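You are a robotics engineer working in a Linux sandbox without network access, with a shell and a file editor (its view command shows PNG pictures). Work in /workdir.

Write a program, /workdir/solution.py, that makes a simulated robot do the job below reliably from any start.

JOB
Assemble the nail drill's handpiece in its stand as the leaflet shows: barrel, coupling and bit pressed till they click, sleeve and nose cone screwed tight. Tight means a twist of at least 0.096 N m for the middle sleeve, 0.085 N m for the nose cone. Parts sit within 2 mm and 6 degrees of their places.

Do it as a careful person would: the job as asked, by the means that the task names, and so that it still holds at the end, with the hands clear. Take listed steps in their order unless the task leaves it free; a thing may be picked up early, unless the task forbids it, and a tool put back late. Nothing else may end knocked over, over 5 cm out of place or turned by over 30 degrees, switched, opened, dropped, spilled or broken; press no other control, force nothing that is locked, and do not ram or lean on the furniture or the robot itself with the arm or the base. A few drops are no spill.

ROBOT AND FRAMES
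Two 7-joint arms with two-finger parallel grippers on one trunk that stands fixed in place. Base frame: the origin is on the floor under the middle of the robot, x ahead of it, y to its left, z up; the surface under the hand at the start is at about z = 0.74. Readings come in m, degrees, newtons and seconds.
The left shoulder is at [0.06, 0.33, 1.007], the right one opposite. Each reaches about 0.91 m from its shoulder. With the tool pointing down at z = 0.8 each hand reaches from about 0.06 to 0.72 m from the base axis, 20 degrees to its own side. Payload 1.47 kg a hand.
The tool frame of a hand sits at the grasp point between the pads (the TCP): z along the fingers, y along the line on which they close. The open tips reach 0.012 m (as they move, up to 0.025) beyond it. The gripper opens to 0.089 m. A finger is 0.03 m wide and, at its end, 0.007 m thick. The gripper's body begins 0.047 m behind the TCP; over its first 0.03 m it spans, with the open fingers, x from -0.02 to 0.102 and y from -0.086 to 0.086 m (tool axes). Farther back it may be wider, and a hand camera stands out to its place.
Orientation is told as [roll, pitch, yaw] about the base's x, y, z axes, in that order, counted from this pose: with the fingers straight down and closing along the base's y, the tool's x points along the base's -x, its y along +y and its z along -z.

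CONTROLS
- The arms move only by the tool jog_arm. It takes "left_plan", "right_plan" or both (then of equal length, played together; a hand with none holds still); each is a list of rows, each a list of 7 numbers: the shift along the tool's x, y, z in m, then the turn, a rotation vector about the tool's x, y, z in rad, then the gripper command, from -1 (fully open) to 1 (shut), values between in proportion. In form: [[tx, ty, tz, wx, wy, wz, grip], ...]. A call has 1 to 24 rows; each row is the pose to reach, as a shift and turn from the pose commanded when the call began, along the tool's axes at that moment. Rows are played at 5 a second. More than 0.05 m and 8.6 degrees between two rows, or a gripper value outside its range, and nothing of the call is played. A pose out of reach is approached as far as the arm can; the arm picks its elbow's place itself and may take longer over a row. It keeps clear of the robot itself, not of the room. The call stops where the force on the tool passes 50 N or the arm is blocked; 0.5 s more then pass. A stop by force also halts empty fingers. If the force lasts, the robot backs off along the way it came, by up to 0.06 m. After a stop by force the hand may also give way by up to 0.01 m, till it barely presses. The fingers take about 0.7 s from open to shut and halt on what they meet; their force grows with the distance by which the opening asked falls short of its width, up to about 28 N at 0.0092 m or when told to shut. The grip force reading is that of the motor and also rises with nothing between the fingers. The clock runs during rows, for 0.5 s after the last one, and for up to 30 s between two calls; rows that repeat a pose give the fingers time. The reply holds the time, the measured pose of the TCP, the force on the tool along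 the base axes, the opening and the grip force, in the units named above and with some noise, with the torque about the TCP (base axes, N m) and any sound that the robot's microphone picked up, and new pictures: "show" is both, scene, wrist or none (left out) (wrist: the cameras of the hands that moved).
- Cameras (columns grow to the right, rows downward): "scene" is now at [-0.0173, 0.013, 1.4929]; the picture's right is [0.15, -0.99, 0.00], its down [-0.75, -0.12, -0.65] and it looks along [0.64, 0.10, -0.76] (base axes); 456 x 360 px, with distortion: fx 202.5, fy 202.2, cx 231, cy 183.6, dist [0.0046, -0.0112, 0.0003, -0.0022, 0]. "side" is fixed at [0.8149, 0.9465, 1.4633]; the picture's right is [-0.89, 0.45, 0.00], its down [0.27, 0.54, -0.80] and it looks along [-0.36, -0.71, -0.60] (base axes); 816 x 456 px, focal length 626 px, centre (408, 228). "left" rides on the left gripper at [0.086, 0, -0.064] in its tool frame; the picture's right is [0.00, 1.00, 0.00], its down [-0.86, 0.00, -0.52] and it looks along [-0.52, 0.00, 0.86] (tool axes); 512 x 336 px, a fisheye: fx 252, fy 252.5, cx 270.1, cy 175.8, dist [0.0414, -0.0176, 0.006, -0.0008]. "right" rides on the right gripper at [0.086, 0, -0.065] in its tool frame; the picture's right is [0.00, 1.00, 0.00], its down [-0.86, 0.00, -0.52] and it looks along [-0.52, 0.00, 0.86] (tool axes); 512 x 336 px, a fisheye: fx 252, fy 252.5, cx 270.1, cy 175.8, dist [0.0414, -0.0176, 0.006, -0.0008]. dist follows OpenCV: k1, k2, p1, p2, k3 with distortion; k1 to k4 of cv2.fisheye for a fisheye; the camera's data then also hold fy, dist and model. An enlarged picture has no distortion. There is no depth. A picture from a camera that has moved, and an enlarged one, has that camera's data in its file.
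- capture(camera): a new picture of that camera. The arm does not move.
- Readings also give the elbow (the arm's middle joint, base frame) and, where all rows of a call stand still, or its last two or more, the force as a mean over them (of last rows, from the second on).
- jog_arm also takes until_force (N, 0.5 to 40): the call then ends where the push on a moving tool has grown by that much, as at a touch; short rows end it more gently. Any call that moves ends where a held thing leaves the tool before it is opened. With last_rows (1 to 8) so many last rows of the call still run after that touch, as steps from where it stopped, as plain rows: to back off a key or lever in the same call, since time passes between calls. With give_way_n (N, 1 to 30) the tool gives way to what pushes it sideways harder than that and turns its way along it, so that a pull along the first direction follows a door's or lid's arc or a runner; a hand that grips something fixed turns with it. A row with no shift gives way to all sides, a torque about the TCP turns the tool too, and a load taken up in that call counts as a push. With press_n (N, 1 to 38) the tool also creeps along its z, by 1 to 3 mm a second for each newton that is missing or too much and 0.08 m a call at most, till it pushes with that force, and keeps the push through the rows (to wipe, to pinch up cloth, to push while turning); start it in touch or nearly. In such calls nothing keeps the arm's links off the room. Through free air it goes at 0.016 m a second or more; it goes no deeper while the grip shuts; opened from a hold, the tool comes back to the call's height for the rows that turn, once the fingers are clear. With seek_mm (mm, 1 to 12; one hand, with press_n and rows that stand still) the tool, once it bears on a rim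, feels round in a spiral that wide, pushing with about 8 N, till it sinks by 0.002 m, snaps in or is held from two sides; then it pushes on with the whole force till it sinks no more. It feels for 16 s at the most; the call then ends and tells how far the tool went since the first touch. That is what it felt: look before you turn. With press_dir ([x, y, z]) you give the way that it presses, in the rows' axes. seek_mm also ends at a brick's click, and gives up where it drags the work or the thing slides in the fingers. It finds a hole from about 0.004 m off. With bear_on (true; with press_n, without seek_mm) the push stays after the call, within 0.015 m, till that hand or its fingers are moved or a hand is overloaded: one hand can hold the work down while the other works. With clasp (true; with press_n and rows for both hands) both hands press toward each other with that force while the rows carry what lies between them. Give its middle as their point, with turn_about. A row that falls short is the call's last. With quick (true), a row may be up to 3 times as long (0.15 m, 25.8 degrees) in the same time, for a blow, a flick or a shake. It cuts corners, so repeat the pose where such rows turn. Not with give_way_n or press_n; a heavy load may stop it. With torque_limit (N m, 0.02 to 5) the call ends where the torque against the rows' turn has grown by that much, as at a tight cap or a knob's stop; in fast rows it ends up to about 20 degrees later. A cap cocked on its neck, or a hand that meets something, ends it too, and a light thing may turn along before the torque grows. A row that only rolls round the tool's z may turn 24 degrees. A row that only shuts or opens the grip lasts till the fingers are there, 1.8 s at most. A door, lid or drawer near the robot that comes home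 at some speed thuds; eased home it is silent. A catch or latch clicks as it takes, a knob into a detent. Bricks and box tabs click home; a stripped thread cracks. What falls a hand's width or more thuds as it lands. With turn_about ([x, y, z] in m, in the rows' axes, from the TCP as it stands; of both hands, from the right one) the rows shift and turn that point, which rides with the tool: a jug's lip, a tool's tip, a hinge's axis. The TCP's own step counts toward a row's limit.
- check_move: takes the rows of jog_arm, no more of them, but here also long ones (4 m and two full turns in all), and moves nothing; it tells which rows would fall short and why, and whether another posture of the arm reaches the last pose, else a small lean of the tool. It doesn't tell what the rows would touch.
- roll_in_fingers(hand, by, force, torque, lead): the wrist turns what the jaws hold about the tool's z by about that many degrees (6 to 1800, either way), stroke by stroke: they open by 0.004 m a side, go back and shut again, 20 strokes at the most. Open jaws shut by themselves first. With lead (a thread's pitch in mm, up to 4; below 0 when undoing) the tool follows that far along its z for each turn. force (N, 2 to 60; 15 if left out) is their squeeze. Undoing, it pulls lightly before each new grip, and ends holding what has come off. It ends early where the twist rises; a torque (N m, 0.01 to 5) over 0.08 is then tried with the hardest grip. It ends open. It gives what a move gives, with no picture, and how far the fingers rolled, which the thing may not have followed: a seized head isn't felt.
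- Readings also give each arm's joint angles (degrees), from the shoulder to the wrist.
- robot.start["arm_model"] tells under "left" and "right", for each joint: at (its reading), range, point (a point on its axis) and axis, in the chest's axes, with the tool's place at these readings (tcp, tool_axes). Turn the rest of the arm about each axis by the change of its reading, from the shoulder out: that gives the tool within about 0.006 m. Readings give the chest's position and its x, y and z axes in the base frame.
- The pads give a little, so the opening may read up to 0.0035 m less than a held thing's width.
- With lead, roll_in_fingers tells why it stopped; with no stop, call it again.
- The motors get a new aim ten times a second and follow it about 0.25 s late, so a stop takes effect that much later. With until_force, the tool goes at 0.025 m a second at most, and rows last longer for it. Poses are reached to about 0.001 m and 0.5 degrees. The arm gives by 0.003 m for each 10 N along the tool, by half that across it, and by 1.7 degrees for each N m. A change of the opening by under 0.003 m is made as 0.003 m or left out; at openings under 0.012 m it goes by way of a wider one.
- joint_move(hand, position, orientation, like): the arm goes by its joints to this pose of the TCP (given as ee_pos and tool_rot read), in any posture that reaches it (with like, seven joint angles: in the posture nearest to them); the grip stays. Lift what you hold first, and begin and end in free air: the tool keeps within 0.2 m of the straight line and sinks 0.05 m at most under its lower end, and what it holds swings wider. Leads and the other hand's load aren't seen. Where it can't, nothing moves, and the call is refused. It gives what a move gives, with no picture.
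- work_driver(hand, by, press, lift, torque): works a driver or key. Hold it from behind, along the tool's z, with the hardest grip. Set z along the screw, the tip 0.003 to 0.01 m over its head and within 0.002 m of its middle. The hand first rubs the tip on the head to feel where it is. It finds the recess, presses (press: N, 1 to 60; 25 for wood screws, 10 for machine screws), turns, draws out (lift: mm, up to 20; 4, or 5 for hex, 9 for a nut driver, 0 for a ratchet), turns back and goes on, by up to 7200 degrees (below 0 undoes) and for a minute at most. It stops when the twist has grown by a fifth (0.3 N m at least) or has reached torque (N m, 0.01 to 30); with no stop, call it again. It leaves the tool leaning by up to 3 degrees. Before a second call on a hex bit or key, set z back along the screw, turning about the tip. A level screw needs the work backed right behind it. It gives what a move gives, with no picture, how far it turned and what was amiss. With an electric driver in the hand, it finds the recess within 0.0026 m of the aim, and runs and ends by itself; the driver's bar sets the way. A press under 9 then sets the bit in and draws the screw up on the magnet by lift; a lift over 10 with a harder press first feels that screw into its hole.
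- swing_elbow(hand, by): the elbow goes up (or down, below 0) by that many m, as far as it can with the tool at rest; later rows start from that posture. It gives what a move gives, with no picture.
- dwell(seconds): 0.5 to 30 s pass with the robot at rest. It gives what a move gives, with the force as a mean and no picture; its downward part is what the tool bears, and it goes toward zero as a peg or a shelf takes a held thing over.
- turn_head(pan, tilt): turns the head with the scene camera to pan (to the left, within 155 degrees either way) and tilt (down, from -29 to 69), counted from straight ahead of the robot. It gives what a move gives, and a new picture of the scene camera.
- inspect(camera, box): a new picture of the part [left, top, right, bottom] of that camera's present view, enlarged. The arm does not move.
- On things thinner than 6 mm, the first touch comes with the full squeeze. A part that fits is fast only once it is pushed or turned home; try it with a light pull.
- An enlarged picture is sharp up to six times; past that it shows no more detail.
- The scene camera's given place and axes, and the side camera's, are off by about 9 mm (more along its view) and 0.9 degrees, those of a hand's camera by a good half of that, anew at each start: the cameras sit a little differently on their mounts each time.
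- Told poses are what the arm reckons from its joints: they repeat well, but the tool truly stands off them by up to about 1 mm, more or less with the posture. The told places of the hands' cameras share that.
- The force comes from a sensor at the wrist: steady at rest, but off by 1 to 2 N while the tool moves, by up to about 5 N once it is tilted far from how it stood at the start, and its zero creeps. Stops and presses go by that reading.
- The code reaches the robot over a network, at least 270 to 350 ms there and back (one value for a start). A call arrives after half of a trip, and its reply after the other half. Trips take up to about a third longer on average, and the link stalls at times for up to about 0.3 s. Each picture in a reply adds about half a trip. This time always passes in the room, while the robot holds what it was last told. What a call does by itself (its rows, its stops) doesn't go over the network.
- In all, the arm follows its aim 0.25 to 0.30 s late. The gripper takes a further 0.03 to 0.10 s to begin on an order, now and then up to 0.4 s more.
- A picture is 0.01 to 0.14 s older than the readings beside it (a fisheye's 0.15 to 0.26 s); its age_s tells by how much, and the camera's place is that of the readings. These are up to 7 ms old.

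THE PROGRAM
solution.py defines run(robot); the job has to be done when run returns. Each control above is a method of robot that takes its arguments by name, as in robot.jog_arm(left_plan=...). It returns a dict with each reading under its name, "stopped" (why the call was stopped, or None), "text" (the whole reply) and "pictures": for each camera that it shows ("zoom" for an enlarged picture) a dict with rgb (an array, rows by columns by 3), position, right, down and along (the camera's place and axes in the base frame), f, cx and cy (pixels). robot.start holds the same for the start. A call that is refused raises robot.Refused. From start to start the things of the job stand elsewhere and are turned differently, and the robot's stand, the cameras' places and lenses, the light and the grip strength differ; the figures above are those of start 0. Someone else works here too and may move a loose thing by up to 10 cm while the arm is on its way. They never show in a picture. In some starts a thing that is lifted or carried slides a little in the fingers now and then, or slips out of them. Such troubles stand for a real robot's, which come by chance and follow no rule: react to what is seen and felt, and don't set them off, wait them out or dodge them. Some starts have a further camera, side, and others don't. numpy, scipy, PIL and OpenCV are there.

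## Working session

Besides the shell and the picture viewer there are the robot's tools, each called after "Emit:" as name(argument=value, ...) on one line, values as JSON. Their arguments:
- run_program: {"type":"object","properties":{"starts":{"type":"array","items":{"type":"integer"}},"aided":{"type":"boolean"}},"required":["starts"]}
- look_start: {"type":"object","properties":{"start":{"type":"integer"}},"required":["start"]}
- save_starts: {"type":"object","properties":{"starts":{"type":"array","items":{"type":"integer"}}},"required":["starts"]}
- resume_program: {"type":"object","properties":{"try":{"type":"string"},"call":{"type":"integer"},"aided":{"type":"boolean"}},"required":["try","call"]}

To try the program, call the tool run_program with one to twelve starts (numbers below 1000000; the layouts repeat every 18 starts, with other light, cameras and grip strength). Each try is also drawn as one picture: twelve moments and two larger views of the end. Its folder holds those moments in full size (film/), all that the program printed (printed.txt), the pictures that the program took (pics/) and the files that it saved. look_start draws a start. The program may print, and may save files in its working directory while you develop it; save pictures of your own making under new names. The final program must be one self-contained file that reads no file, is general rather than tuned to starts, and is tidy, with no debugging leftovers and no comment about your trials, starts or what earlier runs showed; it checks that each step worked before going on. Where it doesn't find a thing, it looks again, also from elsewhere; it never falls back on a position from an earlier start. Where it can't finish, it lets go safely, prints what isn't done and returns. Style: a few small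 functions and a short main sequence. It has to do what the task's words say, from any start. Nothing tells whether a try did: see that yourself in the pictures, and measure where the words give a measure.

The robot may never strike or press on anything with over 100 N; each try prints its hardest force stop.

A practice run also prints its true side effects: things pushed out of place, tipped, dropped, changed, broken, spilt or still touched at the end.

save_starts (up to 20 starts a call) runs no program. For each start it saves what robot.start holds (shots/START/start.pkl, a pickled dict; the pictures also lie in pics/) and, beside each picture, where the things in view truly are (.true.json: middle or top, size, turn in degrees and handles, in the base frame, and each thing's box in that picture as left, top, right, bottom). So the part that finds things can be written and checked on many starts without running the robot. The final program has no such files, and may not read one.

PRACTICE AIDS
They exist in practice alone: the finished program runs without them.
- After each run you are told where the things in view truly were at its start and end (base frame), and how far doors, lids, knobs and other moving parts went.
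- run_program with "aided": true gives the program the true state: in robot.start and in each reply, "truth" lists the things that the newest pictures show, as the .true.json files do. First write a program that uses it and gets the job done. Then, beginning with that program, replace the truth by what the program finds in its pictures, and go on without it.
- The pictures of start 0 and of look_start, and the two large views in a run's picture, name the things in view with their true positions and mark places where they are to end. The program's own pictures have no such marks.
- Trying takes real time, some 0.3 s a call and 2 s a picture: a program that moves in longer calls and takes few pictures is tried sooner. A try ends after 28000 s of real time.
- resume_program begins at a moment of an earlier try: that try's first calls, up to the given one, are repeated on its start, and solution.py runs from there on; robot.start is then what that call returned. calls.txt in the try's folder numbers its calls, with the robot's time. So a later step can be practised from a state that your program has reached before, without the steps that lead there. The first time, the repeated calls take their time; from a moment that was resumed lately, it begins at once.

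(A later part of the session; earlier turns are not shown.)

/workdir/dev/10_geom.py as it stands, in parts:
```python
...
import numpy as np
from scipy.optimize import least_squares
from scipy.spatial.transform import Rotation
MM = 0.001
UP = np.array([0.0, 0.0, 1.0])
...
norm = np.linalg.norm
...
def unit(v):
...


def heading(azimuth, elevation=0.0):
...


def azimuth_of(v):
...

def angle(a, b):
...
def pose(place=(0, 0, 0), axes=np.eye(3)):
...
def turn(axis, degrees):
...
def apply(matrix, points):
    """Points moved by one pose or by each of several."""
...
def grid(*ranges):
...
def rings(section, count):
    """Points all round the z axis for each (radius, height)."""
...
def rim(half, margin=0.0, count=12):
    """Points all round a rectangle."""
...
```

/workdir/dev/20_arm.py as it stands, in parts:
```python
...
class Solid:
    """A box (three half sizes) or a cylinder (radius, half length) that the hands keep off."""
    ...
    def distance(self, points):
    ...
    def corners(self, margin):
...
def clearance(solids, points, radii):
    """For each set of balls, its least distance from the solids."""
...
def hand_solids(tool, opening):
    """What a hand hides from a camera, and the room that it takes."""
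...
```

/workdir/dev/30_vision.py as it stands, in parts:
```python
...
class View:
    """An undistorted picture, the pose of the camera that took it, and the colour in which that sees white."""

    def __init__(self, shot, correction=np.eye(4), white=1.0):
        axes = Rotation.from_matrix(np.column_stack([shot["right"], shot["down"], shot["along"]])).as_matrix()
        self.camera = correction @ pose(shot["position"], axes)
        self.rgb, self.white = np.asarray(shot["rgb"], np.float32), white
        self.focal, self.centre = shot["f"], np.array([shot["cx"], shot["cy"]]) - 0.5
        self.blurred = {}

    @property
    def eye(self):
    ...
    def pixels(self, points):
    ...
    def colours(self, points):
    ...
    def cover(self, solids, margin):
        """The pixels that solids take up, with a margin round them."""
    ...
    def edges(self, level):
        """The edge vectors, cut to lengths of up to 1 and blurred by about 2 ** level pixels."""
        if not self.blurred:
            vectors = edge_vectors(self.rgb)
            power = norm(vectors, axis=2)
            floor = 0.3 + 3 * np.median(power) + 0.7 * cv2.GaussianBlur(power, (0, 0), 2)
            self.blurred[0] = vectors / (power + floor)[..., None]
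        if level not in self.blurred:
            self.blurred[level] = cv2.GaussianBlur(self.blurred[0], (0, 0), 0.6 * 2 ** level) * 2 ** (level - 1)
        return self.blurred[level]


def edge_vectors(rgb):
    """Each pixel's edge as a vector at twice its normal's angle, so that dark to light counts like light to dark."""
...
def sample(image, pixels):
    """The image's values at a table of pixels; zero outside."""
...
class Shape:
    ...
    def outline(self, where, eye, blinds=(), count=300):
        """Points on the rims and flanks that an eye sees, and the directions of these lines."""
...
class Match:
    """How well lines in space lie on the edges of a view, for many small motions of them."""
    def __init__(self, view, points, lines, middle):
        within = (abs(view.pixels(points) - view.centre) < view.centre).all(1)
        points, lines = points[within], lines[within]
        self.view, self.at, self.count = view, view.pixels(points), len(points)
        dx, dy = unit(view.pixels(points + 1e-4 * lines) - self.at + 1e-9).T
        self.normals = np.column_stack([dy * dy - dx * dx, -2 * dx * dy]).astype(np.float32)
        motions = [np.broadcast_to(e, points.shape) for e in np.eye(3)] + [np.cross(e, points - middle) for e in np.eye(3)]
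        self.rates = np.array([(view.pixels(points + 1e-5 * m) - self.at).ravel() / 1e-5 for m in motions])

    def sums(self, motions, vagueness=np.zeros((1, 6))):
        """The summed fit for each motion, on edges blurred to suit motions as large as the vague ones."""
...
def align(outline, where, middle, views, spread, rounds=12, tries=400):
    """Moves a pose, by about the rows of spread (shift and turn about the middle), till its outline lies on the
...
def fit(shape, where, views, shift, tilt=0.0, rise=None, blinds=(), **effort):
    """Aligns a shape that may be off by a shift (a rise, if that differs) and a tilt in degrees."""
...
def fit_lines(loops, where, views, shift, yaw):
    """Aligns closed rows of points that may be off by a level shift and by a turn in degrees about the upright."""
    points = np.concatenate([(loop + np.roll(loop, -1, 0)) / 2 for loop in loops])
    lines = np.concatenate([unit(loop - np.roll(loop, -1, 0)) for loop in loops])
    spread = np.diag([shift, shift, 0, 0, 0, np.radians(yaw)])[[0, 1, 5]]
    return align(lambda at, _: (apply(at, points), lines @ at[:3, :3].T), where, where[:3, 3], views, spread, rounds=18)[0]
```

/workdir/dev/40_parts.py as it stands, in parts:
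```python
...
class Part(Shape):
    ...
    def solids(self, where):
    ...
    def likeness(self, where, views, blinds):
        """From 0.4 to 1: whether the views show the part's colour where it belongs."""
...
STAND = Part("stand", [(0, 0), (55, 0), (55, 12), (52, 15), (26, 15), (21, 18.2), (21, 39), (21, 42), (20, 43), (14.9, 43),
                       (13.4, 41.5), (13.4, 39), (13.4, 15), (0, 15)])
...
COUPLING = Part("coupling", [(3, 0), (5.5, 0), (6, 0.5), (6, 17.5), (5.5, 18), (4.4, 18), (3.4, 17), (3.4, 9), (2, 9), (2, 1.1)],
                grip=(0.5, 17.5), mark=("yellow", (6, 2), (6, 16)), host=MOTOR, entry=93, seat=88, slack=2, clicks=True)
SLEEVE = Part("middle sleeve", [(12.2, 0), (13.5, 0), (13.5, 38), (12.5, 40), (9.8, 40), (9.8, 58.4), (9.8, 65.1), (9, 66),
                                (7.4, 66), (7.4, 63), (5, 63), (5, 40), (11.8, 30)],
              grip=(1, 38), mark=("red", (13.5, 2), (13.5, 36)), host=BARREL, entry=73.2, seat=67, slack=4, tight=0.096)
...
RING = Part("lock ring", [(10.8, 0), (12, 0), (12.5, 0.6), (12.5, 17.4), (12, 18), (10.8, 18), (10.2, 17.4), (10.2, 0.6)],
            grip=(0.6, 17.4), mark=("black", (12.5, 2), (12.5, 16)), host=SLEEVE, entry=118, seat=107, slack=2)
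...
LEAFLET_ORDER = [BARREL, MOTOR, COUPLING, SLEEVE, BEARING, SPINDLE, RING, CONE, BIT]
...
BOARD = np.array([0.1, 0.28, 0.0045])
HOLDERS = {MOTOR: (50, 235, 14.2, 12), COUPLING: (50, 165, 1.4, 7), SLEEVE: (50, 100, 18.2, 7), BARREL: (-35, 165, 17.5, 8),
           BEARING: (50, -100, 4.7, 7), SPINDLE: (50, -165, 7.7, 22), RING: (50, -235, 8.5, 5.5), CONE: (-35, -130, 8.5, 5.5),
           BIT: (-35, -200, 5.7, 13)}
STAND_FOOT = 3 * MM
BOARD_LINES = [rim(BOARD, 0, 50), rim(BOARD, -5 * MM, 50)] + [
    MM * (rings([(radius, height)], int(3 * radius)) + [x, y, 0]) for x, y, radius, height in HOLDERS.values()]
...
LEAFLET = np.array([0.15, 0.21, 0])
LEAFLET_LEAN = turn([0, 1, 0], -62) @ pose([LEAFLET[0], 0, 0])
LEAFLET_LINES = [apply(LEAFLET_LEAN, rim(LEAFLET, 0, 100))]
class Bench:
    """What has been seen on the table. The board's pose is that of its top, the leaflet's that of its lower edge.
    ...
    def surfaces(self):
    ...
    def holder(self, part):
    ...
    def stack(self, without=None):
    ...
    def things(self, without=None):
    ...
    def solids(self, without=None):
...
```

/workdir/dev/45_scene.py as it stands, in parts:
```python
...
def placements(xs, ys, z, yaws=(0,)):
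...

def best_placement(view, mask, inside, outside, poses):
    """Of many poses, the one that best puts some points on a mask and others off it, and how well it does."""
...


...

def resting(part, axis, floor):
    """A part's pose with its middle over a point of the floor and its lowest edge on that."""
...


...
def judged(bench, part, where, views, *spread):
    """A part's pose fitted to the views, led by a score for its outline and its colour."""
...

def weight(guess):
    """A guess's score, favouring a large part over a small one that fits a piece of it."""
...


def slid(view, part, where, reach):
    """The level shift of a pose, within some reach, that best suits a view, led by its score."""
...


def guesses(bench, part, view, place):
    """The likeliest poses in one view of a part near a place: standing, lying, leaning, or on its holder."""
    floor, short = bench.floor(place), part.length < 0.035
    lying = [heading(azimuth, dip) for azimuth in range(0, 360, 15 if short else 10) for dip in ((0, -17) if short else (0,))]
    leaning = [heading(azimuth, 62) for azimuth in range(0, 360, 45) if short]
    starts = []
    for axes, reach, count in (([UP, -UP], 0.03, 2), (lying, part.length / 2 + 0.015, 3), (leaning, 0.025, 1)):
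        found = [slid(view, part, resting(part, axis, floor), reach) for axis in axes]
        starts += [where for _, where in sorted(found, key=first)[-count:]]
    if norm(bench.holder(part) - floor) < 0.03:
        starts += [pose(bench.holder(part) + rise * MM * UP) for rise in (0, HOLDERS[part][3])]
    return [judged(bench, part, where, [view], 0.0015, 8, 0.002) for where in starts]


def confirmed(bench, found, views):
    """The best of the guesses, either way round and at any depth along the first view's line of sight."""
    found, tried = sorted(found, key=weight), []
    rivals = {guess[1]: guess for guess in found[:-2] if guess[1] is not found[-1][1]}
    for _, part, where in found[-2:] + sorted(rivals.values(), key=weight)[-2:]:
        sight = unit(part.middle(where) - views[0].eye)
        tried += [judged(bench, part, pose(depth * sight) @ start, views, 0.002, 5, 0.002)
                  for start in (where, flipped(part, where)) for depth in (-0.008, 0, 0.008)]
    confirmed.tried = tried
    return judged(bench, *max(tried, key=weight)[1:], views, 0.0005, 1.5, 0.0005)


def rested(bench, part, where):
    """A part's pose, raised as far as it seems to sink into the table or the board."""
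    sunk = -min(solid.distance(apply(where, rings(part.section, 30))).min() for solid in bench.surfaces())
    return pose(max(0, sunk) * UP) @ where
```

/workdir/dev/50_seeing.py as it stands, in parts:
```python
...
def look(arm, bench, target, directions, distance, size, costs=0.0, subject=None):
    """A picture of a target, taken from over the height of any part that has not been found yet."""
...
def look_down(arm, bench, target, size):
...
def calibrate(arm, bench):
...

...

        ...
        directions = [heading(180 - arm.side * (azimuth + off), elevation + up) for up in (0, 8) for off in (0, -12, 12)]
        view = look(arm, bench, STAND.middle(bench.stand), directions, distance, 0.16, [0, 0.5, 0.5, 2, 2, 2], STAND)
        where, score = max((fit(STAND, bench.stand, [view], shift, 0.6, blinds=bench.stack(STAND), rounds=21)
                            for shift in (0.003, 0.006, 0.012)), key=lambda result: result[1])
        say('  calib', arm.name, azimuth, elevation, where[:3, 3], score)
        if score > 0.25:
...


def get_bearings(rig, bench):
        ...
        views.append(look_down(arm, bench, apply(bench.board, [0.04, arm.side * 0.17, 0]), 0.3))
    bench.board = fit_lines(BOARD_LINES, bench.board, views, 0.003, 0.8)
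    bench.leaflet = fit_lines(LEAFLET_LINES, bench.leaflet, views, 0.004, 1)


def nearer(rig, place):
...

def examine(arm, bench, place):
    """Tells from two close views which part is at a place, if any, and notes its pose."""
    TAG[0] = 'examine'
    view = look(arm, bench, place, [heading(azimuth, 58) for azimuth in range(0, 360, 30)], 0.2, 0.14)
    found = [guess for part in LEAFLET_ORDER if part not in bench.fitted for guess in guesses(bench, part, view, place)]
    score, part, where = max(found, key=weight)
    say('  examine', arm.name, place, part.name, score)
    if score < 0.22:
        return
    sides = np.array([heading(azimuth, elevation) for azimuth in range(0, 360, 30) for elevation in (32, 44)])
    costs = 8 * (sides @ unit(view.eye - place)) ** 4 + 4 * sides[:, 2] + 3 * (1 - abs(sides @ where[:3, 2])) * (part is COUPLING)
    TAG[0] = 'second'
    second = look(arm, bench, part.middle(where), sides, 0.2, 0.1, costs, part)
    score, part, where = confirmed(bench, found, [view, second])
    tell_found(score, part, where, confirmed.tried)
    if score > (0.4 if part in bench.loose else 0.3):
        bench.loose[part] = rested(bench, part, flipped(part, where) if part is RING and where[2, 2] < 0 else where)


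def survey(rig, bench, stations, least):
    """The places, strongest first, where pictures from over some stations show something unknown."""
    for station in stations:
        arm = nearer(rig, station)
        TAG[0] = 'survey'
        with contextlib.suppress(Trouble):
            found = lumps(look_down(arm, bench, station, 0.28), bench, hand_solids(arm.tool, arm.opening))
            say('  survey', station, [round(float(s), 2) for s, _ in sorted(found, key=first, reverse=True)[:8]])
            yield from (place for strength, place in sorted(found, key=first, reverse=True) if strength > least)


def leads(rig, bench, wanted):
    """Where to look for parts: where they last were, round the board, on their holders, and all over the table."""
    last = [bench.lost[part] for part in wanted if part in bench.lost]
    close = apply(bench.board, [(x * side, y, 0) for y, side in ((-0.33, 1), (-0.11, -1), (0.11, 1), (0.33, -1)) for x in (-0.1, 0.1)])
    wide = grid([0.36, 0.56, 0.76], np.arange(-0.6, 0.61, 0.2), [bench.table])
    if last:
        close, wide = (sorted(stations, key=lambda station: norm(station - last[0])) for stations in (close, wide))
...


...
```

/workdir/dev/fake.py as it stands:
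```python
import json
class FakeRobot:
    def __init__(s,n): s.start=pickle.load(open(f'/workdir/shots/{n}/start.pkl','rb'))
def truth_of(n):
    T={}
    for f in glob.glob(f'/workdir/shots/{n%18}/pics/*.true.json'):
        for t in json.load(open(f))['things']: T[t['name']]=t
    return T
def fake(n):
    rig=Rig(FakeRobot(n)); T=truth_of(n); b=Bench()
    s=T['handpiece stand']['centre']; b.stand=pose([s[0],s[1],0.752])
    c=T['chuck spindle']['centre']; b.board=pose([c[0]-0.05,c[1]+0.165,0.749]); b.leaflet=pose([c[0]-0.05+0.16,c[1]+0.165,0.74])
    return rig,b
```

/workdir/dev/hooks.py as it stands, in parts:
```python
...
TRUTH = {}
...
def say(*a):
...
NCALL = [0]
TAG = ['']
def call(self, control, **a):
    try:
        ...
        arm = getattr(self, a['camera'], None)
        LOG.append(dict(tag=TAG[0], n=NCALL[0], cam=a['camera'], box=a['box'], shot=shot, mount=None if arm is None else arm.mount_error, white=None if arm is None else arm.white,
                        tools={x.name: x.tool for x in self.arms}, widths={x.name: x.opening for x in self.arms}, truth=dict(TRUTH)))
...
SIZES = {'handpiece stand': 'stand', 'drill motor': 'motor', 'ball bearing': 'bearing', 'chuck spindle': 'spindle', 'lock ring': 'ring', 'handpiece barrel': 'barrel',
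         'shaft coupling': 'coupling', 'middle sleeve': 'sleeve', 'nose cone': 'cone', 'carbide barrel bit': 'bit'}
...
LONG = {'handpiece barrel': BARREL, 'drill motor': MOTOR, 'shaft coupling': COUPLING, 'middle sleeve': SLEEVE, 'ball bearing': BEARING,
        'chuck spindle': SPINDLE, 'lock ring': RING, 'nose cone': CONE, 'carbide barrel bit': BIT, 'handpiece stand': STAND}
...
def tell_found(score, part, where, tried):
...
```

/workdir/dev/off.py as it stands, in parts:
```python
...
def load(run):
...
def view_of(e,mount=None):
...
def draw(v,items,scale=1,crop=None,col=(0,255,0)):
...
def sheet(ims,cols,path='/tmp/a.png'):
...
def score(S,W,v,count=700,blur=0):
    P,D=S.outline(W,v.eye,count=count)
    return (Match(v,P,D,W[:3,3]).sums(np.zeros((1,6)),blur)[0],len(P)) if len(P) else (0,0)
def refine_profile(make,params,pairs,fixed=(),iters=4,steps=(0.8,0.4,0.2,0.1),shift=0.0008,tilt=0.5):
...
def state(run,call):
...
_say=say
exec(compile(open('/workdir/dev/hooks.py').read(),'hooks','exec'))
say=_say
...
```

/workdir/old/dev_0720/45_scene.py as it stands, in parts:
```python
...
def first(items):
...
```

```bash
cd /workdir && python3 - <<'E'
p='dev/30_vision.py'; s=open(p).read()
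s=s.replace('''    """An undistorted picture, the pose of the camera that took it, and the colour in which that sees white."""
''','''    """An undistorted picture, the pose of the camera that took it, and the colour in which that sees white.
    Edges in the ignored pixels are no evidence of anything."""
''')
s=s.replace('''        self.blurred = {}
''','''        self.ignored, self.blurred = np.zeros(self.rgb.shape[:2], bool), {}
''')
s=s.replace("self.blurred[0] = vectors / (power + floor)[..., None]","self.blurred[0] = vectors * (~self.ignored / (power + floor))[..., None]")
s=s.replace('''        self.view, self.at, self.count = view, view.pixels(points), len(points)
''','''        self.view, self.at = view, view.pixels(points)
        self.count = len(points) - 0.5 * view.ignored[tuple(self.at.T[::-1].astype(int))].sum()
''')
s=s.replace("return align(lambda at, _: (apply(at, points), lines @ at[:3, :3].T), where, where[:3, 3], views, spread, rounds=18)[0]",
            "return align(lambda at, _: (apply(at, points), lines @ at[:3, :3].T), where, where[:3, 3], views, spread, rounds=18)")
open(p,'w').write(s)

p='dev/45_scene.py'; s=open(p).read()
a=s.index('def best_placement'); b=s.index('def resting(')
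s=s[:a]+'''def best_placement(view, feature, inside, outside, poses):
    """Of many poses, the one that best puts some points where a feature of the picture is high and others where it is low."""
    feature = cv2.GaussianBlur(feature.astype(np.float32), (0, 0), 1.5)
    high, low = (sample(feature, view.pixels(apply(poses, points))) for points in (inside, outside))
    return poses[np.sqrt(np.clip(high - low, 0, None)).mean(1).argmax()]


def slid(view, part, where, reach):
    """The level shift of a pose, within some reach, that best suits a view, led by its score."""
    steps = np.arange(-reach, reach, 1.7 * MM)
    shifts = grid(steps, steps, *[[0]] * 4)
    match = Match(view, *part.outline(where, view.eye, count=120), part.middle(where))
    scores = match.sums(shifts, 2 * MM * np.eye(6)[:2]) / max(match.count, 30)
    return scores.max(), pose(shifts[scores.argmax(), :3]) @ where


def cloth(view, scale):
    """The pixels of a heap of pink cloth, at a scale in pixels to the millimetre."""
    red, green, blue = np.moveaxis((view.rgb + 5) / view.white, 2, 0)
    mask = ((red > 1.18 * green) & (blue > 1.02 * green)).astype(np.uint8)
    for operation, size in ((cv2.MORPH_CLOSE, 12), (cv2.MORPH_OPEN, 34), (cv2.MORPH_DILATE, 6)):
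        mask = cv2.morphologyEx(mask, operation, disc(size * scale))
    return mask


def disc(size):
    return cv2.getStructuringElement(cv2.MORPH_ELLIPSE, (int(size) | 1,) * 2)


def read_scene(view, bench):
    """Places the board, the stand, the leaflet and any heap of cloth roughly, and tells whether their outlines are there."""
    red, _, blue = np.moveaxis(np.log(view.rgb + 5), 2, 0)
    xs, ys, yaws = np.arange(0.42, 0.8, 0.01), np.arange(-0.3, 0.35, 0.01), range(-20, 21, 4)
    board = best_placement(view, blue - red, rim(BOARD, -0.014), rim(BOARD, 0.014), placements(xs, ys, bench.table + 2 * BOARD[2], yaws))
    board, board_score = fit_lines(BOARD_LINES, board, [view], 0.004, 1.5)
    leaflet = best_placement(view, blue, *(apply(LEAFLET_LEAN, rim(LEAFLET, gap)) for gap in (-0.012, 0.012)),
                             placements(xs[:25] - xs[0] + board[0, 3] + 0.08, ys, bench.table, yaws))
    leaflet, leaflet_score = fit_lines(LEAFLET_LINES, leaflet, [view], 0.006, 2)
    anchors = apply(board, grid(np.arange(-0.16, 0.17, 0.08), np.arange(-0.24, 0.25, 0.08), [STAND_FOOT]))
    stand = max((slid(view, STAND, pose(anchor), 0.045) for anchor in anchors), key=first)[1]
    stand, stand_score = fit(STAND, stand, [view], 0.003, rise=1e-4)
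    say('  scene', board_score, leaflet_score, stand_score)
    if min(board_score, leaflet_score, stand_score) < 0.1:
        return False
    bench.board, bench.leaflet, bench.stand = board, leaflet, stand
    view.white = np.median(view.colours(apply(leaflet @ LEAFLET_LEAN, rim(LEAFLET, -0.06))), 0)
    ground, scale = view.ground(bench.table + 0.055), MM * view.focal / norm(board[:3, 3] - view.eye)
    depth = cv2.distanceTransform(cloth(view, scale) & (ground[..., 0] < 0.95), cv2.DIST_L2, 5)
    middle = ground.reshape(-1, 3)[depth.argmax()]
    radius = depth.max() * norm(middle - view.eye) / view.focal
    bench.clutter = [Solid(pose([*middle[:2], bench.table]), share * radius, height)
                     for share, height in ((1, 0.04), (0.87, 0.07), (0.72, 0.1), (0.55, 0.13)) if radius > 0.04]
    return True


def lumps(view, bench, hand):
    """Places in a view from above where edges of all directions meet that no known thing accounts for,
    each with its strength. Thin bright lettering is rubbed out first."""
    ground, middle = view.ground(bench.table + 0.018), len(view.rgb) // 2
    scale = MM * view.focal / norm(ground[middle, middle] - view.eye)
    rubbed = cv2.morphologyEx(view.rgb, cv2.MORPH_OPEN, disc(3.6 * scale))
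    vectors = edge_vectors(np.where((view.rgb - rubbed).min(2, keepdims=True) > 0.5 * np.ptp(view.rgb - rubbed, axis=2)[..., None],
                                    rubbed, view.rgb))
    vectors /= (norm(vectors, axis=2) + 5)[..., None]
    known = [solid for solid in bench.things() if solid not in bench.clutter]
    known += [Solid(pose(corner), 4 * MM, 9 * MM) for corner in apply(bench.board, rim(BOARD, 0, 1))]
    vectors[view.cover(known, 2.5 * MM) | view.cover(hand, 6 * MM) | (cloth(view, scale) > 0)] = 0
    mixed = (cv2.GaussianBlur(norm(vectors, axis=2), (0, 0), 8 * scale)
             - norm(cv2.GaussianBlur(vectors, (0, 0), 8 * scale), axis=2)).astype(np.float32)
    peaks = (mixed == cv2.dilate(mixed, np.ones((int(25 * scale),) * 2))) & (mixed > 0.12)
    peaks &= (ground[..., 0] > 0.3) & (abs(ground[..., 1]) < 0.62)
    return sorted(zip(mixed[peaks], ground[peaks]), key=first, reverse=True)


'''+s[b:]
a=s.index('def slid(view, part, where, reach):', s.index('def weight')); b=s.index('def guesses')
s=s[:a]+s[b:]
a=s.index('def guesses')
s=s[:a]+'''def guesses(bench, part, view, place):
    """The likeliest poses in one view of a part near a place: standing, lying, leaning, or on its holder."""
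    floor, short = bench.floor(place), part.length < 0.035
    lying = [heading(azimuth, dip) for azimuth in range(0, 360, 15 if short else 10) for dip in (-16, 0, 16)]
    leaning = [heading(azimuth, 62) for azimuth in range(0, 360, 45) if short]
    starts = []
    for axes, reach, count in (([UP, -UP], 0.03, 2), (lying, part.length / 2 + 0.012, 4), (leaning, 0.025, 1)):
        found = [slid(view, part, resting(part, axis, floor), reach) for axis in axes]
        starts += [where for _, where in sorted(found, key=first)[-count:]]
    if norm(bench.holder(part) - floor) < 0.03:
        starts += [pose(bench.holder(part) + rise * MM * UP) for rise in (0, HOLDERS[part][3])]
    return [judged(bench, part, where, [view], 0.0015, 7, 0.002) for where in starts]


def sinking(bench, part, where):
    """How far a part seems to sink into the table or the board."""
    return max(0, -min(solid.distance(apply(where, rings(part.section, 30))).min() for solid in bench.surfaces()))


def confirmed(bench, found, views):
    """The best of the guesses, either way round and at any depth along the first view's line of sight."""
    def likely(guess):
        return weight(guess) * np.clip(1.3 - sinking(bench, *guess[1:]) / 0.008, 0.3, 1)

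    found, tried = sorted(found, key=weight), []
    rivals = {guess[1]: guess for guess in found[:-2] if guess[1] is not found[-1][1]}
    for _, part, where in found[-2:] + sorted(rivals.values(), key=weight)[-2:]:
        sight = unit(part.middle(where) - views[0].eye)
        tried += [judged(bench, part, pose(depth * sight) @ start, views, 0.002, 5, 0.002)
                  for start in (where, flipped(part, where)) for depth in (-0.008, 0, 0.008)]
    _, part, where = max(tried, key=likely)
    fine = [judged(bench, part, start, views, 0.0005, 1.5, 0.0005) for start in (where, flipped(part, where)) * 2]
    confirmed.tried = tried + fine
    return max(fine, key=likely)
'''
open(p,'w').write(s)

p='dev/50_seeing.py'; s=open(p).read()
s=s.replace("bench.board = fit_lines(BOARD_LINES, bench.board, views, 0.003, 0.8)","bench.board = fit_lines(BOARD_LINES, bench.board, views, 0.003, 0.8)[0]")
s=s.replace("bench.leaflet = fit_lines(LEAFLET_LINES, bench.leaflet, views, 0.004, 1)","bench.leaflet = fit_lines(LEAFLET_LINES, bench.leaflet, views, 0.004, 1)[0]")
a=s.index('def examine('); b=s.index('def leads(')
s=s[:a]+'''def examine(arm, bench, place):
    """Tells from two close views which part is at a place, if any, and notes its pose."""
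    known = [solid for solid in bench.things()[1:] if solid not in bench.clutter]
    TAG[0] = 'examine'; NOTE.update(place=place, loose={p.name: w for p, w in bench.loose.items()})
    view = look(arm, bench, place, [heading(azimuth, 58) for azimuth in range(0, 360, 30)], 0.2, 0.14)
    view.ignored = view.cover(known, MM)
    found = [guess for part in LEAFLET_ORDER if part not in bench.fitted for guess in guesses(bench, part, view, place)]
    score, part, where = max(found, key=weight)
    say('  examine', arm.name, place, part.name, score)
    if score < 0.22:
        return
    sides = np.array([heading(azimuth, elevation) for azimuth in range(0, 360, 30) for elevation in (32, 44)])
    costs = 8 * (sides @ unit(view.eye - place)) ** 4 + 4 * sides[:, 2] + 3 * (1 - abs(sides @ where[:3, 2])) * (part is COUPLING)
    TAG[0] = 'second'
    second = look(arm, bench, part.middle(where), sides, 0.2, 0.1, costs, part)
    second.ignored = second.cover(known, MM)
    score, part, where = confirmed(bench, found, [view, second])
    tell_found(score, part, where, confirmed.tried)
    if score > (0.4 if part in bench.loose else 0.3):
        where = flipped(part, where) if part is RING and where[2, 2] < 0 else where
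        bench.loose[part] = pose(sinking(bench, part, where) * UP) @ where
        bench.clutter = [solid for solid in bench.clutter if solid.distance(part.middle(where)) > 0.025]


def survey(rig, bench, stations, least):
    """The places, strongest first, where pictures from over some stations show something unknown."""
    for station in stations:
        arm = nearer(rig, station)
        TAG[0] = 'survey'; NOTE.update(loose={p.name: w for p, w in bench.loose.items()})
        with contextlib.suppress(Trouble):
            found = lumps(look_down(arm, bench, station, 0.28), bench, hand_solids(arm.tool, arm.opening))
            say('  survey', station, [round(float(s), 2) for s, _ in found[:8]])
            yield from (place for strength, place in found if strength > least)


'''+s[b:]
s=s.replace("wide = grid([0.36, 0.56, 0.76], np.arange(-0.6, 0.61, 0.2), [bench.table])","wide = grid([0.42, 0.6, 0.78], np.arange(-0.5, 0.51, 0.2), [bench.table])")
open(p,'w').write(s)
p='dev/hooks.py'; s=open(p).read()
s=s.replace("TAG = ['']","TAG = ['']\nNOTE = {}").replace("LOG.append(dict(tag=TAG[0],","LOG.append(dict(note=dict(NOTE), tag=TAG[0],")
open(p,'w').write(s)
E
cat > /tmp/t3.py <<'E'
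exec(open('/workdir/dev/off.py').read())
exec(open('/workdir/dev/fake.py').read())
S=[]; say=lambda *a:S.append(np.round(a[1:],2))
items=[(r,view_of(load(r)[0]),truth_of(int(r[3:]))) for r in ['15.%d'%n for n in (0,1,7,8,9,10,11,12)]+['14.%d'%n for n in (18,20,21,22,23,24)]]
for r,v,T in items:
    b=Bench(); t=time.time(); ok=read_scene(v,b)
    if not ok: print(r,'fail',S[-1]); continue
    e=lambda w,k:((w[:2,3]-T[k]['centre'][:2])*1e3).round() if k in T else None
    print(r,S[-1],'board',e(b.board,'handpiece lesson board'),'stand',e(b.stand,'handpiece stand'),'leaf',(b.leaflet-b.board)[:2,3].round(3),round(azimuth_of(b.leaflet[:3,0])),'cloth',[((c.where-b.board)[:2,3].round(3),round(c.half[0],3)) for c in b.clutter[:1]],'%.1fs'%(time.time()-t))
E
python3 /tmp/t3.py
```

```text
15.0 [0.44 0.65 0.54] board [-3. -4.] stand [-0. -4.] leaf [ 0.179 -0.043] 3 cloth [(array([ 0.082, -0.407]), np.float64(0.086))] 0.6s
15.1 [0.34 0.38 0.56] board [-31.   9.] stand [-30.  13.] leaf [0.153 0.108] -4 cloth [(array([ 0.078, -0.382]), np.float64(0.091))] 0.5s
15.7 [0.46 0.52 0.56] board [ -3. -10.] stand [  0. -10.] leaf [0.182 0.077] 1 cloth [(array([ 0.082, -0.412]), np.float64(0.091))] 0.5s
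15.8 [0.37 0.57 0.55] board None stand [  6. -11.] leaf [ 0.153 -0.003] 6 cloth [(array([ 0.05, -0.37]), np.float64(0.068))] 0.5s
15.9 [0.48 0.7  0.56] board [-6.  3.] stand [-2.  4.] leaf [ 0.173 -0.052] -7 cloth [(array([ 0.082, -0.404]), np.float64(0.092))] 0.6s
15.10 [0.41 0.71 0.56] board [-4. 10.] stand [1. 9.] leaf [0.171 0.09 ] -4 cloth [(array([ 0.088, -0.399]), np.float64(0.09))] 0.5s
15.11 [0.38 0.37 0.52] board [ 3. 11.] stand [ 7. 11.] leaf [ 0.198 -0.058] 5 cloth [(array([ 0.09, -0.41]), np.float64(0.095))] 0.5s
15.12 [0.48 0.5  0.52] board [-6.  3.] stand [-4.  3.] leaf [ 0.184 -0.041] 10 cloth [(array([ 0.065, -0.446]), np.float64(0.067))] 0.5s
14.18 [0.4  0.66 0.56] board [ 9. -9.] stand [13. -8.] leaf [ 0.179 -0.042] 4 cloth [(array([ 0.086, -0.402]), np.float64(0.086))] 0.6s
14.20 [0.4  0.21 0.55] board [-19.  -8.] stand [-16.  -6.] leaf [0.304 0.127] -1 cloth [(array([ 0.081, -0.394]), np.float64(0.09))] 0.5s
14.21 [0.44 0.63 0.56] board [-6.  5.] stand [-4.  5.] leaf [ 0.177 -0.055] 3 cloth [(array([ 0.092, -0.401]), np.float64(0.09))] 0.5s
14.22 [0.4  0.58 0.56] board [-6. -5.] stand [-4. -7.] leaf [ 0.184 -0.053] -6 cloth [(array([ 0.051, -0.372]), np.float64(0.073))] 0.6s
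14.23 [0.34 0.62 0.56] board [-7. -1.] stand [-4. -0.] leaf [0.167 0.011] 0 cloth [(array([ 0.08 , -0.394]), np.float64(0.09))] 0.6s
14.24 [0.42 0.48 0.55] board [13. 24.] stand [16. 22.] leaf [0.175 0.043] -3 cloth [(array([ 0.075, -0.404]), np.float64(0.086))] 0.5s
```

```bash
cd /workdir && cat > /tmp/t4.py <<'E'
exec(open('/workdir/dev/off.py').read())
say=lambda *a:0
ims=[]
for r in ['14.20','15.1','15.11','15.8','15.12','14.22']:
    v=view_of(load(r)[0]); b=Bench(); read_scene(v,b)
    im=draw(v,[apply(b.leaflet,LEAFLET_LINES[0])]+[c.corners(0) for c in b.clutter[:1]])
    m=cloth(v,MM*v.focal/norm(b.board[:3,3]-v.eye)); im[(m>0)&(cv2.erode(m,np.ones((3,3)))==0)]=(0,0,255)
    ims.append(im[40:300])
sheet(ims,3)
E
rm -f /tmp/a.png; python3 /tmp/t4.py
```

```text
(no output)
```

View /tmp/a.png

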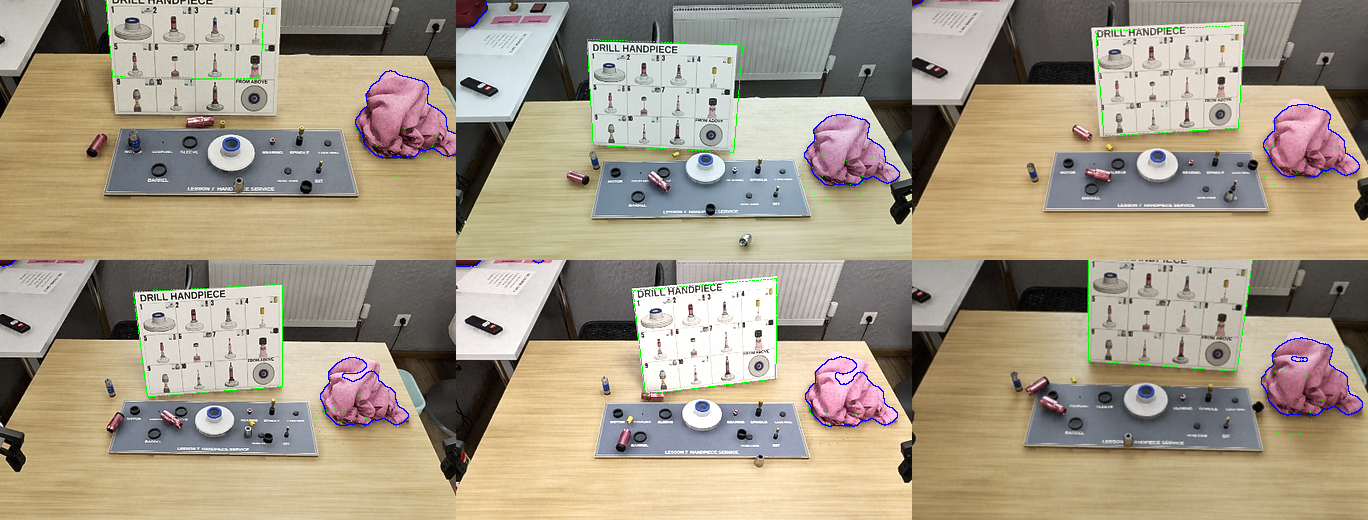

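```bash
cd /workdir && python3 - <<'E'
p='dev/45_scene.py'; s=open(p).read()
s=s.replace("return poses[np.sqrt(np.clip(high - low, 0, None)).mean(1).argmax()]","return poses[np.sqrt(np.clip(high - low, 0, None) * (high * low != 0)).mean(1).argmax()]")
s=s.replace('''    mask = ((red > 1.18 * green) & (blue > 1.02 * green)).astype(np.uint8)
''','''    mask = binary_fill_holes((red > 1.12 * green) & (blue > 1.02 * green)).astype(np.uint8)
''')
open(p,'w').write(s)
p='dev/10_geom.py'; s=open(p).read()
s=s.replace("from scipy.optimize","from scipy.ndimage import binary_fill_holes\nfrom scipy.optimize")
open(p,'w').write(s)
p='dev/50_seeing.py'; s=open(p).read()
s=s.replace('''        view = look(arm, bench, STAND.middle(bench.stand), directions, distance, 0.16, [0, 0.5, 0.5, 2, 2, 2], STAND)
        where, score = max((fit(STAND, bench.stand, [view], shift, 0.6, blinds=bench.stack(STAND), rounds=21)
                            for shift in (0.003, 0.006, 0.012)), key=lambda result: result[1])
''','''        view = look(arm, bench, STAND.middle(bench.stand), directions, distance, 0.16 if tools else 0.21, [0, 0.5, 0.5, 2, 2, 2], STAND)
        rough = bench.stand if tools else slid(view, STAND, bench.stand, 0.05)[1]
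        where, score = max((fit(STAND, rough, [view], shift, 0.6, blinds=bench.stack(STAND), rounds=21)
                            for shift in (0.003, 0.006, 0.012)), key=lambda result: result[1])
''')
open(p,'w').write(s)
E
python3 /tmp/t3.py | cut -c1-150 | sed 's/array//;s/np.float64//' | awk '{print $1,$2,$3,$4,$(NF-1)}' | tr '\n' ';'
cat > /tmp/t5.py <<'E'
exec(open('/workdir/dev/off.py').read())
exec(open('/workdir/dev/fake.py').read())
N={v:k for k,v in LONG.items()}
for r in sys.argv[1:]:
    L=load(r); rig,b,_=state(r,'*bearings'); T=truth_of(int(r[3:])); TRUTH.update(T)
    for i,e in enumerate(L):
        if e['tag']=='survey' and e['n']<125:
            v=view_of(e); P=lumps(v,b,hand_solids(e['tools'][e['cam']],e['widths'][e['cam']]))
            out=[]
            for s,p in P:
                d={SIZES[k]:norm(p[:2]-t['centre'][:2]) for k,t in T.items() if k in SIZES and 'stand' not in k}; k=min(d,key=d.get)
                if s>0.25 or (d[k]<0.02 and k in('cone','ring','coupling')): out.append('%s%.2f'%(k+' ' if d[k]<0.04 else '-',s))
            print(r,'survey',*out)
        if e['tag']!='examine' or e['n']>135 or L[i+1]['tag']!='second': continue
        v,w=view_of(e),view_of(L[i+1]); place=v.ground(b.table+0.018)[256,256]; t=time.time()
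        known=[s for s in b.things()[1:] if s not in b.clutter]
        if clearance([s for p,u in b.loose.items() for s in p.solids(u)],place[None,None],0)[0]<0.008: continue
        v.ignored=v.cover(known,MM); w.ignored=w.cover(known,MM)
        found=[g for p in LEAFLET_ORDER for g in guesses(b,p,v,place)]; g=max(found,key=weight)
        s,p,u=confirmed(b,found,[v,w]); err=norm(p.middle(u)-T[N[p]]['centre'])*1e3
        alt=max([f[0] for f in confirmed.tried if f[1] is not p]+[0]); flip=max([f[0] for f in confirmed.tried[-4:] if f[2][:3,2]@u[:3,2]<0]+[0])
        print(r,e['n'],'%-8s %.2f -> %-8s %.2f alt %.2f flip %.2f err %.1f %ds'%(g[1].name[:8],g[0],p.name[:8],s,alt,flip,err,time.time()-t),'' if err<3 else '<<<<')
        if s>(0.4 if p in b.loose else 0.3): b.loose[p]=u
E
(python3 /tmp/t5.py 15.0 15.7 15.8 > /tmp/o1 2>&1 & python3 /tmp/t5.py 15.10 15.9 15.12 15.11 > /tmp/o2 2>&1; wait); cat /tmp/o1 /tmp/o2 | grep -v survey | cut -c4-; grep -h survey /tmp/o1 /tmp/o2 | awk '{if($1!=p)printf "\n%s:",$1; p=$1; for(i=3;i<=NF;i++)printf " %s",$i; printf " |"}'
```

```text
15.0 [0.44 0.65 0.54] (0.087))];15.1 [0.34 0.38 0.56] (0.092))];15.7 [0.46 0.52 0.56] (0.091))];15.8 [0.37 0.57 0.55] (0.088))];15.9 [0.48 0.7 0.56] (0.092))];15.10 [0.41 0.71 0.56] (0.091))];15.11 [0.38 0.37 0.52] (0.097))];15.12 [0.48 0.5 0.52] (0.096))];14.18 [0.4 0.66 0.56] (0.086))];14.20 [0.4 0.56 0.55] (0.09))];14.21 [0.44 0.63 0.56] (0.09))];14.22 [0.4 0.58 0.56] (0.091))];14.23 [0.34 0.62 0.56] (0.091))];14.24 [0.42 0.48 0.55] (0.086))];0 44 bit      0.45 -> nose con 0.44 alt 0.32 flip 0.16 err 0.7 23s 
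0 50 lock rin 0.58 -> lock rin 0.52 alt 0.44 flip 0.52 err 1.8 7s 
0 66 coupling 0.53 -> coupling 0.50 alt 0.31 flip 0.47 err 1.1 7s 
0 76 motor    0.51 -> motor    0.45 alt 0.15 flip 0.32 err 1.2 7s 
0 82 barrel   0.46 -> barrel   0.46 alt 0.21 flip 0.20 err 1.5 7s 
0 88 middle s 0.30 -> middle s 0.18 alt 0.22 flip 0.15 err 8.8 8s <<<<
0 96 bearing  0.48 -> bearing  0.32 alt 0.27 flip 0.23 err 177.5 7s <<<<
ceback (most recent call last):
ile "/tmp/t5.py", line 19, in <module>
 found=[g for p in LEAFLET_ORDER for g in guesses(b,p,v,place)]; g=max(found,key=weight)
                                          ~~~~~~~^^^^^^^^^^^^^
ile "/workdir/dev/45_scene.py", line 120, in guesses
 return [judged(bench, part, where, [view], 0.0015, 7, 0.002) for where in starts]
         ~~~~~~^^^^^^^^^^^^^^^^^^^^^^^^^^^^^^^^^^^^^^^^^^^^^^
ile "/workdir/dev/45_scene.py", line 99, in judged
 where, score = fit(part, where, views, *spread, blinds, rounds=15)
                ~~~^^^^^^^^^^^^^^^^^^^^^^^^^^^^^^^^^^^^^^^^^^^^^^^^
ile "/workdir/dev/30_vision.py", line 151, in fit
 return align(lambda at, eye: shape.outline(at, eye, blinds), where, shape.middle(where), views, spread, **effort)
ile "/workdir/dev/30_vision.py", line 135, in align
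 matches = [Match(view, *outline(moved, view.eye), middle + found @ spread[:, :3]) for view in views]
            ~~~~~^^^^^^^^^^^^^^^^^^^^^^^^^^^^^^^^^^^^^^^^^^^^^^^^^^^^^^^^^^^^^^^^^
ile "/workdir/dev/30_vision.py", line 113, in __init__
 self.count = len(points) - 0.5 * view.ignored[tuple(self.at.T[::-1].astype(int))].sum()
                                  ~~~~~~~~~~~~^^^^^^^^^^^^^^^^^^^^^^^^^^^^^^^^^^^^
exError: index 512 is out of bounds for axis 0 with size 512
ceback (most recent call last):
ile "/tmp/t5.py", line 20, in <module>
 s,p,u=confirmed(b,found,[v,w]); err=norm(p.middle(u)-T[N[p]]['centre'])*1e3
       ~~~~~~~~~^^^^^^^^^^^^^^^
ile "/workdir/dev/45_scene.py", line 137, in confirmed
 tried += [judged(bench, part, pose(depth * sight) @ start, views, 0.002, 5, 0.002)
           ~~~~~~^^^^^^^^^^^^^^^^^^^^^^^^^^^^^^^^^^^^^^^^^^^^^^^^^^^^^^^^^^^^^^^^^^
ile "/workdir/dev/45_scene.py", line 99, in judged
 where, score = fit(part, where, views, *spread, blinds, rounds=15)
                ~~~^^^^^^^^^^^^^^^^^^^^^^^^^^^^^^^^^^^^^^^^^^^^^^^^
ile "/workdir/dev/30_vision.py", line 151, in fit
 return align(lambda at, eye: shape.outline(at, eye, blinds), where, shape.middle(where), views, spread, **effort)
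ile "/workdir/dev/30_vision.py", line 135, in align
 matches = [Match(view, *outline(moved, view.eye), middle + found @ spread[:, :3]) for view in views]
            ~~~~~^^^^^^^^^^^^^^^^^^^^^^^^^^^^^^^^^^^^^^^^^^^^^^^^^^^^^^^^^^^^^^^^^
ile "/workdir/dev/30_vision.py", line 113, in __init__
 self.count = len(points) - 0.5 * view.ignored[tuple(self.at.T[::-1].astype(int))].sum()
                                  ~~~~~~~~~~~~^^^^^^^^^^^^^^^^^^^^^^^^^^^^^^^^^^^^
exError: index 553 is out of bounds for axis 1 with size 512

15.0: cone 0.40 | ring 0.51 | coupling 0.46 | | motor 0.51 | barrel 0.54 sleeve 0.51 sleeve 0.50 sleeve 0.29 coupling 0.15 |
15.10: cone 0.49 | ring 0.56 cone 0.48 |
```

```bash
cd /workdir && python3 - <<'E'
p='dev/30_vision.py'; s=open(p).read()
s=s.replace("within = (abs(view.pixels(points) - view.centre) < view.centre).all(1)","within = ((view.pixels(points) > 0) & (view.pixels(points) < view.ignored.shape[::-1])).all(1)")
open(p,'w').write(s)
E
cat > /tmp/t4.py <<'E'
exec(open('/workdir/dev/off.py').read())
L=load('15.0'); print([(e['n'],e['shot']['rgb'].shape[:2],round(e['shot']['cx']),round(e['shot']['cy'])) for e in L if e['tag'] in('examine','second')][:12])
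rig,b,_=state('15.0','*searched')
E=[e for e in L if e['tag'] in('examine','second') and 85<e['n']<110]
sheet([cv2.resize(draw(view_of(e),[SLEEVE.outline(b.loose[SLEEVE],view_of(e).eye)[0]]),(340,340),interpolation=cv2.INTER_AREA) for e in E],3)
E
rm -f /tmp/a.png; python3 /tmp/t4.py
```

```text
[(44, (512, 512), 251, 357), (46, (512, 512), 250, 390), (50, (512, 512), 253, 358), (54, (512, 512), 258, 390), (58, (512, 512), 250, 361), (66, (512, 512), 241, 351), (70, (512, 512), 229, 389), (76, (512, 512), 242, 354), (78, (512, 512), 229, 387), (82, (512, 512), 236, 355), (86, (512, 512), 236, 386), (88, (512, 512), 238, 356)]
```

View /tmp/a.png

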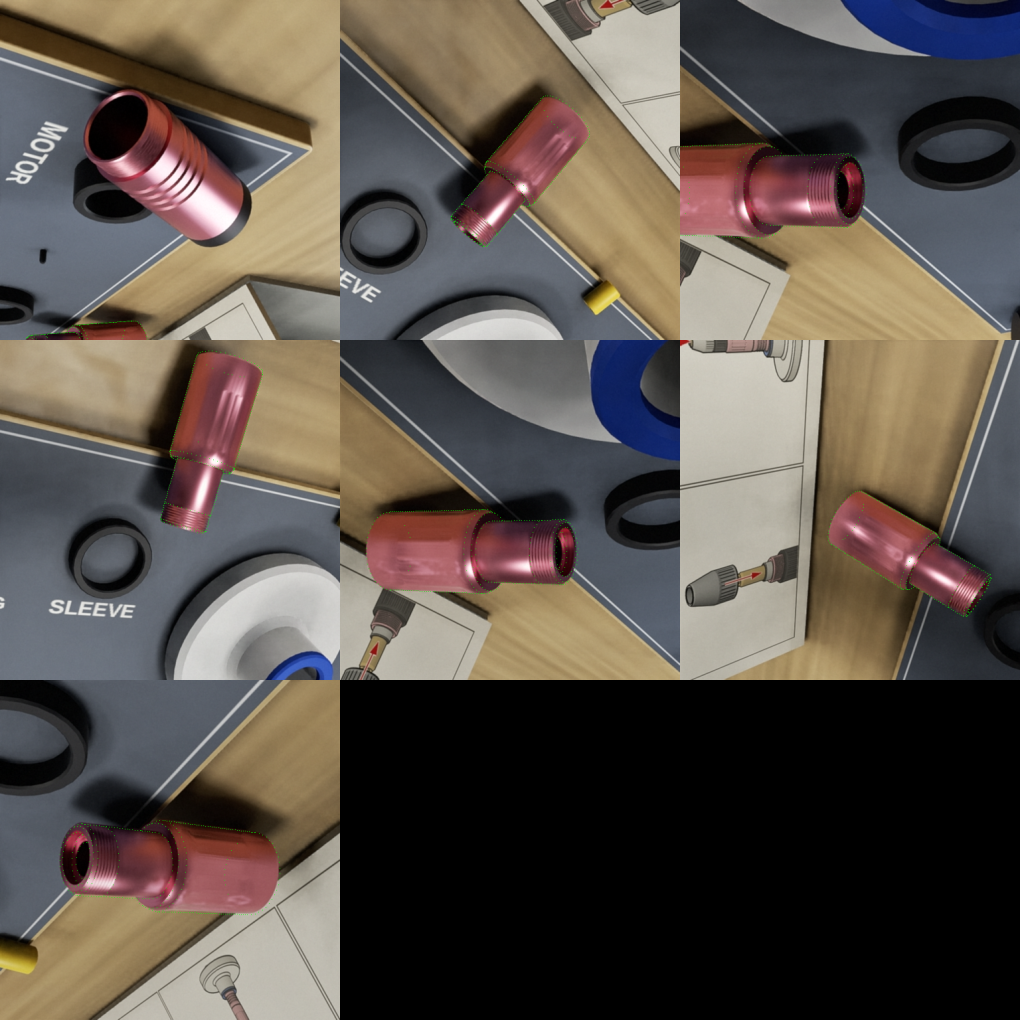

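```bash
cd /workdir && cat > /tmp/t4.py <<'E'
exec(open('/workdir/dev/off.py').read())
L=load('15.0'); rig,b,_=state('15.0','*searched'); W=b.loose.pop(SLEEVE)
for n in (88,96):
    v=view_of([e for e in L if e['n']==n][0]); place=v.ground(b.table+0.018)[256,256]
    v.ignored=v.cover([s for s in b.things()[1:] if s not in b.clutter],MM)
    print(n,place,'true',score(SLEEVE,W,v),judged(b,SLEEVE,W,[v],0.0015,7,0.002)[0],SLEEVE.likeness(W,[v],[]),v.white)
    F=[(slid(v,SLEEVE,resting(SLEEVE,heading(a,d),b.floor(place)),0.045),a,d) for a in range(0,360,10) for d in (-16,0,16)]
    F.sort(key=lambda f:-f[0][0])
    for (s,w),a,d in F[:5]: 
        j=judged(b,SLEEVE,w,[v],0.0015,7,0.002); print('  ',round(s,3),a,d,(SLEEVE.middle(w)-SLEEVE.middle(W))*1e3,'->',round(j[0],2),(SLEEVE.middle(j[2])-SLEEVE.middle(W))*1e3,round(angle(j[2][:3,2],W[:3,2])))
E
python3 /tmp/t4.py
```

```text
Traceback (most recent call last):
  File "/tmp/t4.py", line 6, in <module>
    print(n,place,'true',score(SLEEVE,W,v),judged(b,SLEEVE,W,[v],0.0015,7,0.002)[0],SLEEVE.likeness(W,[v],[]),v.white)
                         ~~~~~^^^^^^^^^^^^
  File "<string>", line 50, in score
  File "/workdir/dev/30_vision.py", line 123, in sums
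    level = int(np.clip(np.log2(1e-3 + 0.35 * np.sqrt(np.mean((vagueness @ self.rates) ** 2))) + 0.5, 0, 4))
                                                               ~~~~~~~~~~^~~~~~~~~~~~
ValueError: matmul: Input operand 0 does not have enough dimensions (has 0, gufunc core with signature (n?,k),(k,m?)->(n?,m?) requires 1)
```

```bash
cd /workdir && sed -i 's/\.sums(np.zeros((1,6)),blur)/.sums(np.zeros((1,6)))/' dev/off.py && python3 /tmp/t4.py
```

```text
88 [0.7482 0.2305 0.7582] true (np.float32(330.7443), 811) 0.46689903873136673 1.0 [1.0038 1.0027 0.9933]
   0.212 190 -16 [ 0.2365  6.4316 -2.7829] -> 0.3 [ 1.2838  6.8409 -2.0102] 25
   0.209 180 0 [ 1.9365  4.7316 -7.5512] -> 0.25 [ 0.9493  5.0406 -6.1702] 14
   0.177 190 0 [ 0.2365  8.1316 -7.5512] -> 0.25 [ 0.7824  6.8162 -5.7409] 21
   0.173 270 16 [-16.7635 -37.7684   1.0219] -> 0.14 [-18.4084 -41.2563   3.1259] 94
   0.171 90 -16 [-20.1635 -39.4684  -2.7829] -> 0.08 [-20.7662 -40.6787   0.7432] 92
96 [0.7196 0.2329 0.7582] true (np.float32(278.32217), 716) 0.4761653182530167 1.0 [1.0038 1.0027 0.9933]
   0.28 180 0 [ 3.9546 10.5326  1.4488] -> 0.3 [ 1.738  10.8444  1.2343] 16
   0.212 170 0 [3.9546 7.1326 1.4488] -> 0.3 [1.7343 9.4239 1.5545] 17
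   0.2 190 -16 [ 2.2546 13.9326  6.2171] -> 0.27 [ 2.2733 12.8562  4.9337] 22
   0.198 170 16 [ 3.9546 15.6326 10.0219] -> 0.2 [ 5.3571 15.9215 11.8392] 6
   0.197 90 -16 [-18.1454 -35.3674   6.2171] -> 0.11 [-17.4919 -37.2791   8.8978] 91
```

```bash
cd /workdir && python3 - <<'E'
p='dev/45_scene.py'; s=open(p).read()
s=s.replace('''    lying = [heading(azimuth, dip) for azimuth in range(0, 360, 15 if short else 10) for dip in (-16, 0, 16)]
''','''    lying = [apply(turn(np.cross(view.eye - place, axis), dip), axis)
             for axis in map(heading, range(0, 360, 12 if short else 6)) for dip in (-18, 0, 18)]
''')
open(p,'w').write(s)
E
(python3 /tmp/t5.py 15.0 15.7 15.8 > /tmp/o1 2>&1 & python3 /tmp/t5.py 15.10 15.9 15.12 15.11 > /tmp/o2 2>&1; wait); cat /tmp/o1 /tmp/o2 | grep -v survey | cut -c4- | awk '{$1=$1};1' | sed 's/ -> />/; s/middle s/sleeve/g; s/lock rin/ring/g; s/nose con/cone/g'; grep -h survey /tmp/o1 /tmp/o2 | awk '{if($1!=p)printf "\n%s:",$1; p=$1; for(i=3;i<=NF;i++)printf " %s",$i; printf " |"}'
```

```text
Still running in the background as job /tmp/bash_jobs.1000/ff016da523ac (pid 4217).
```

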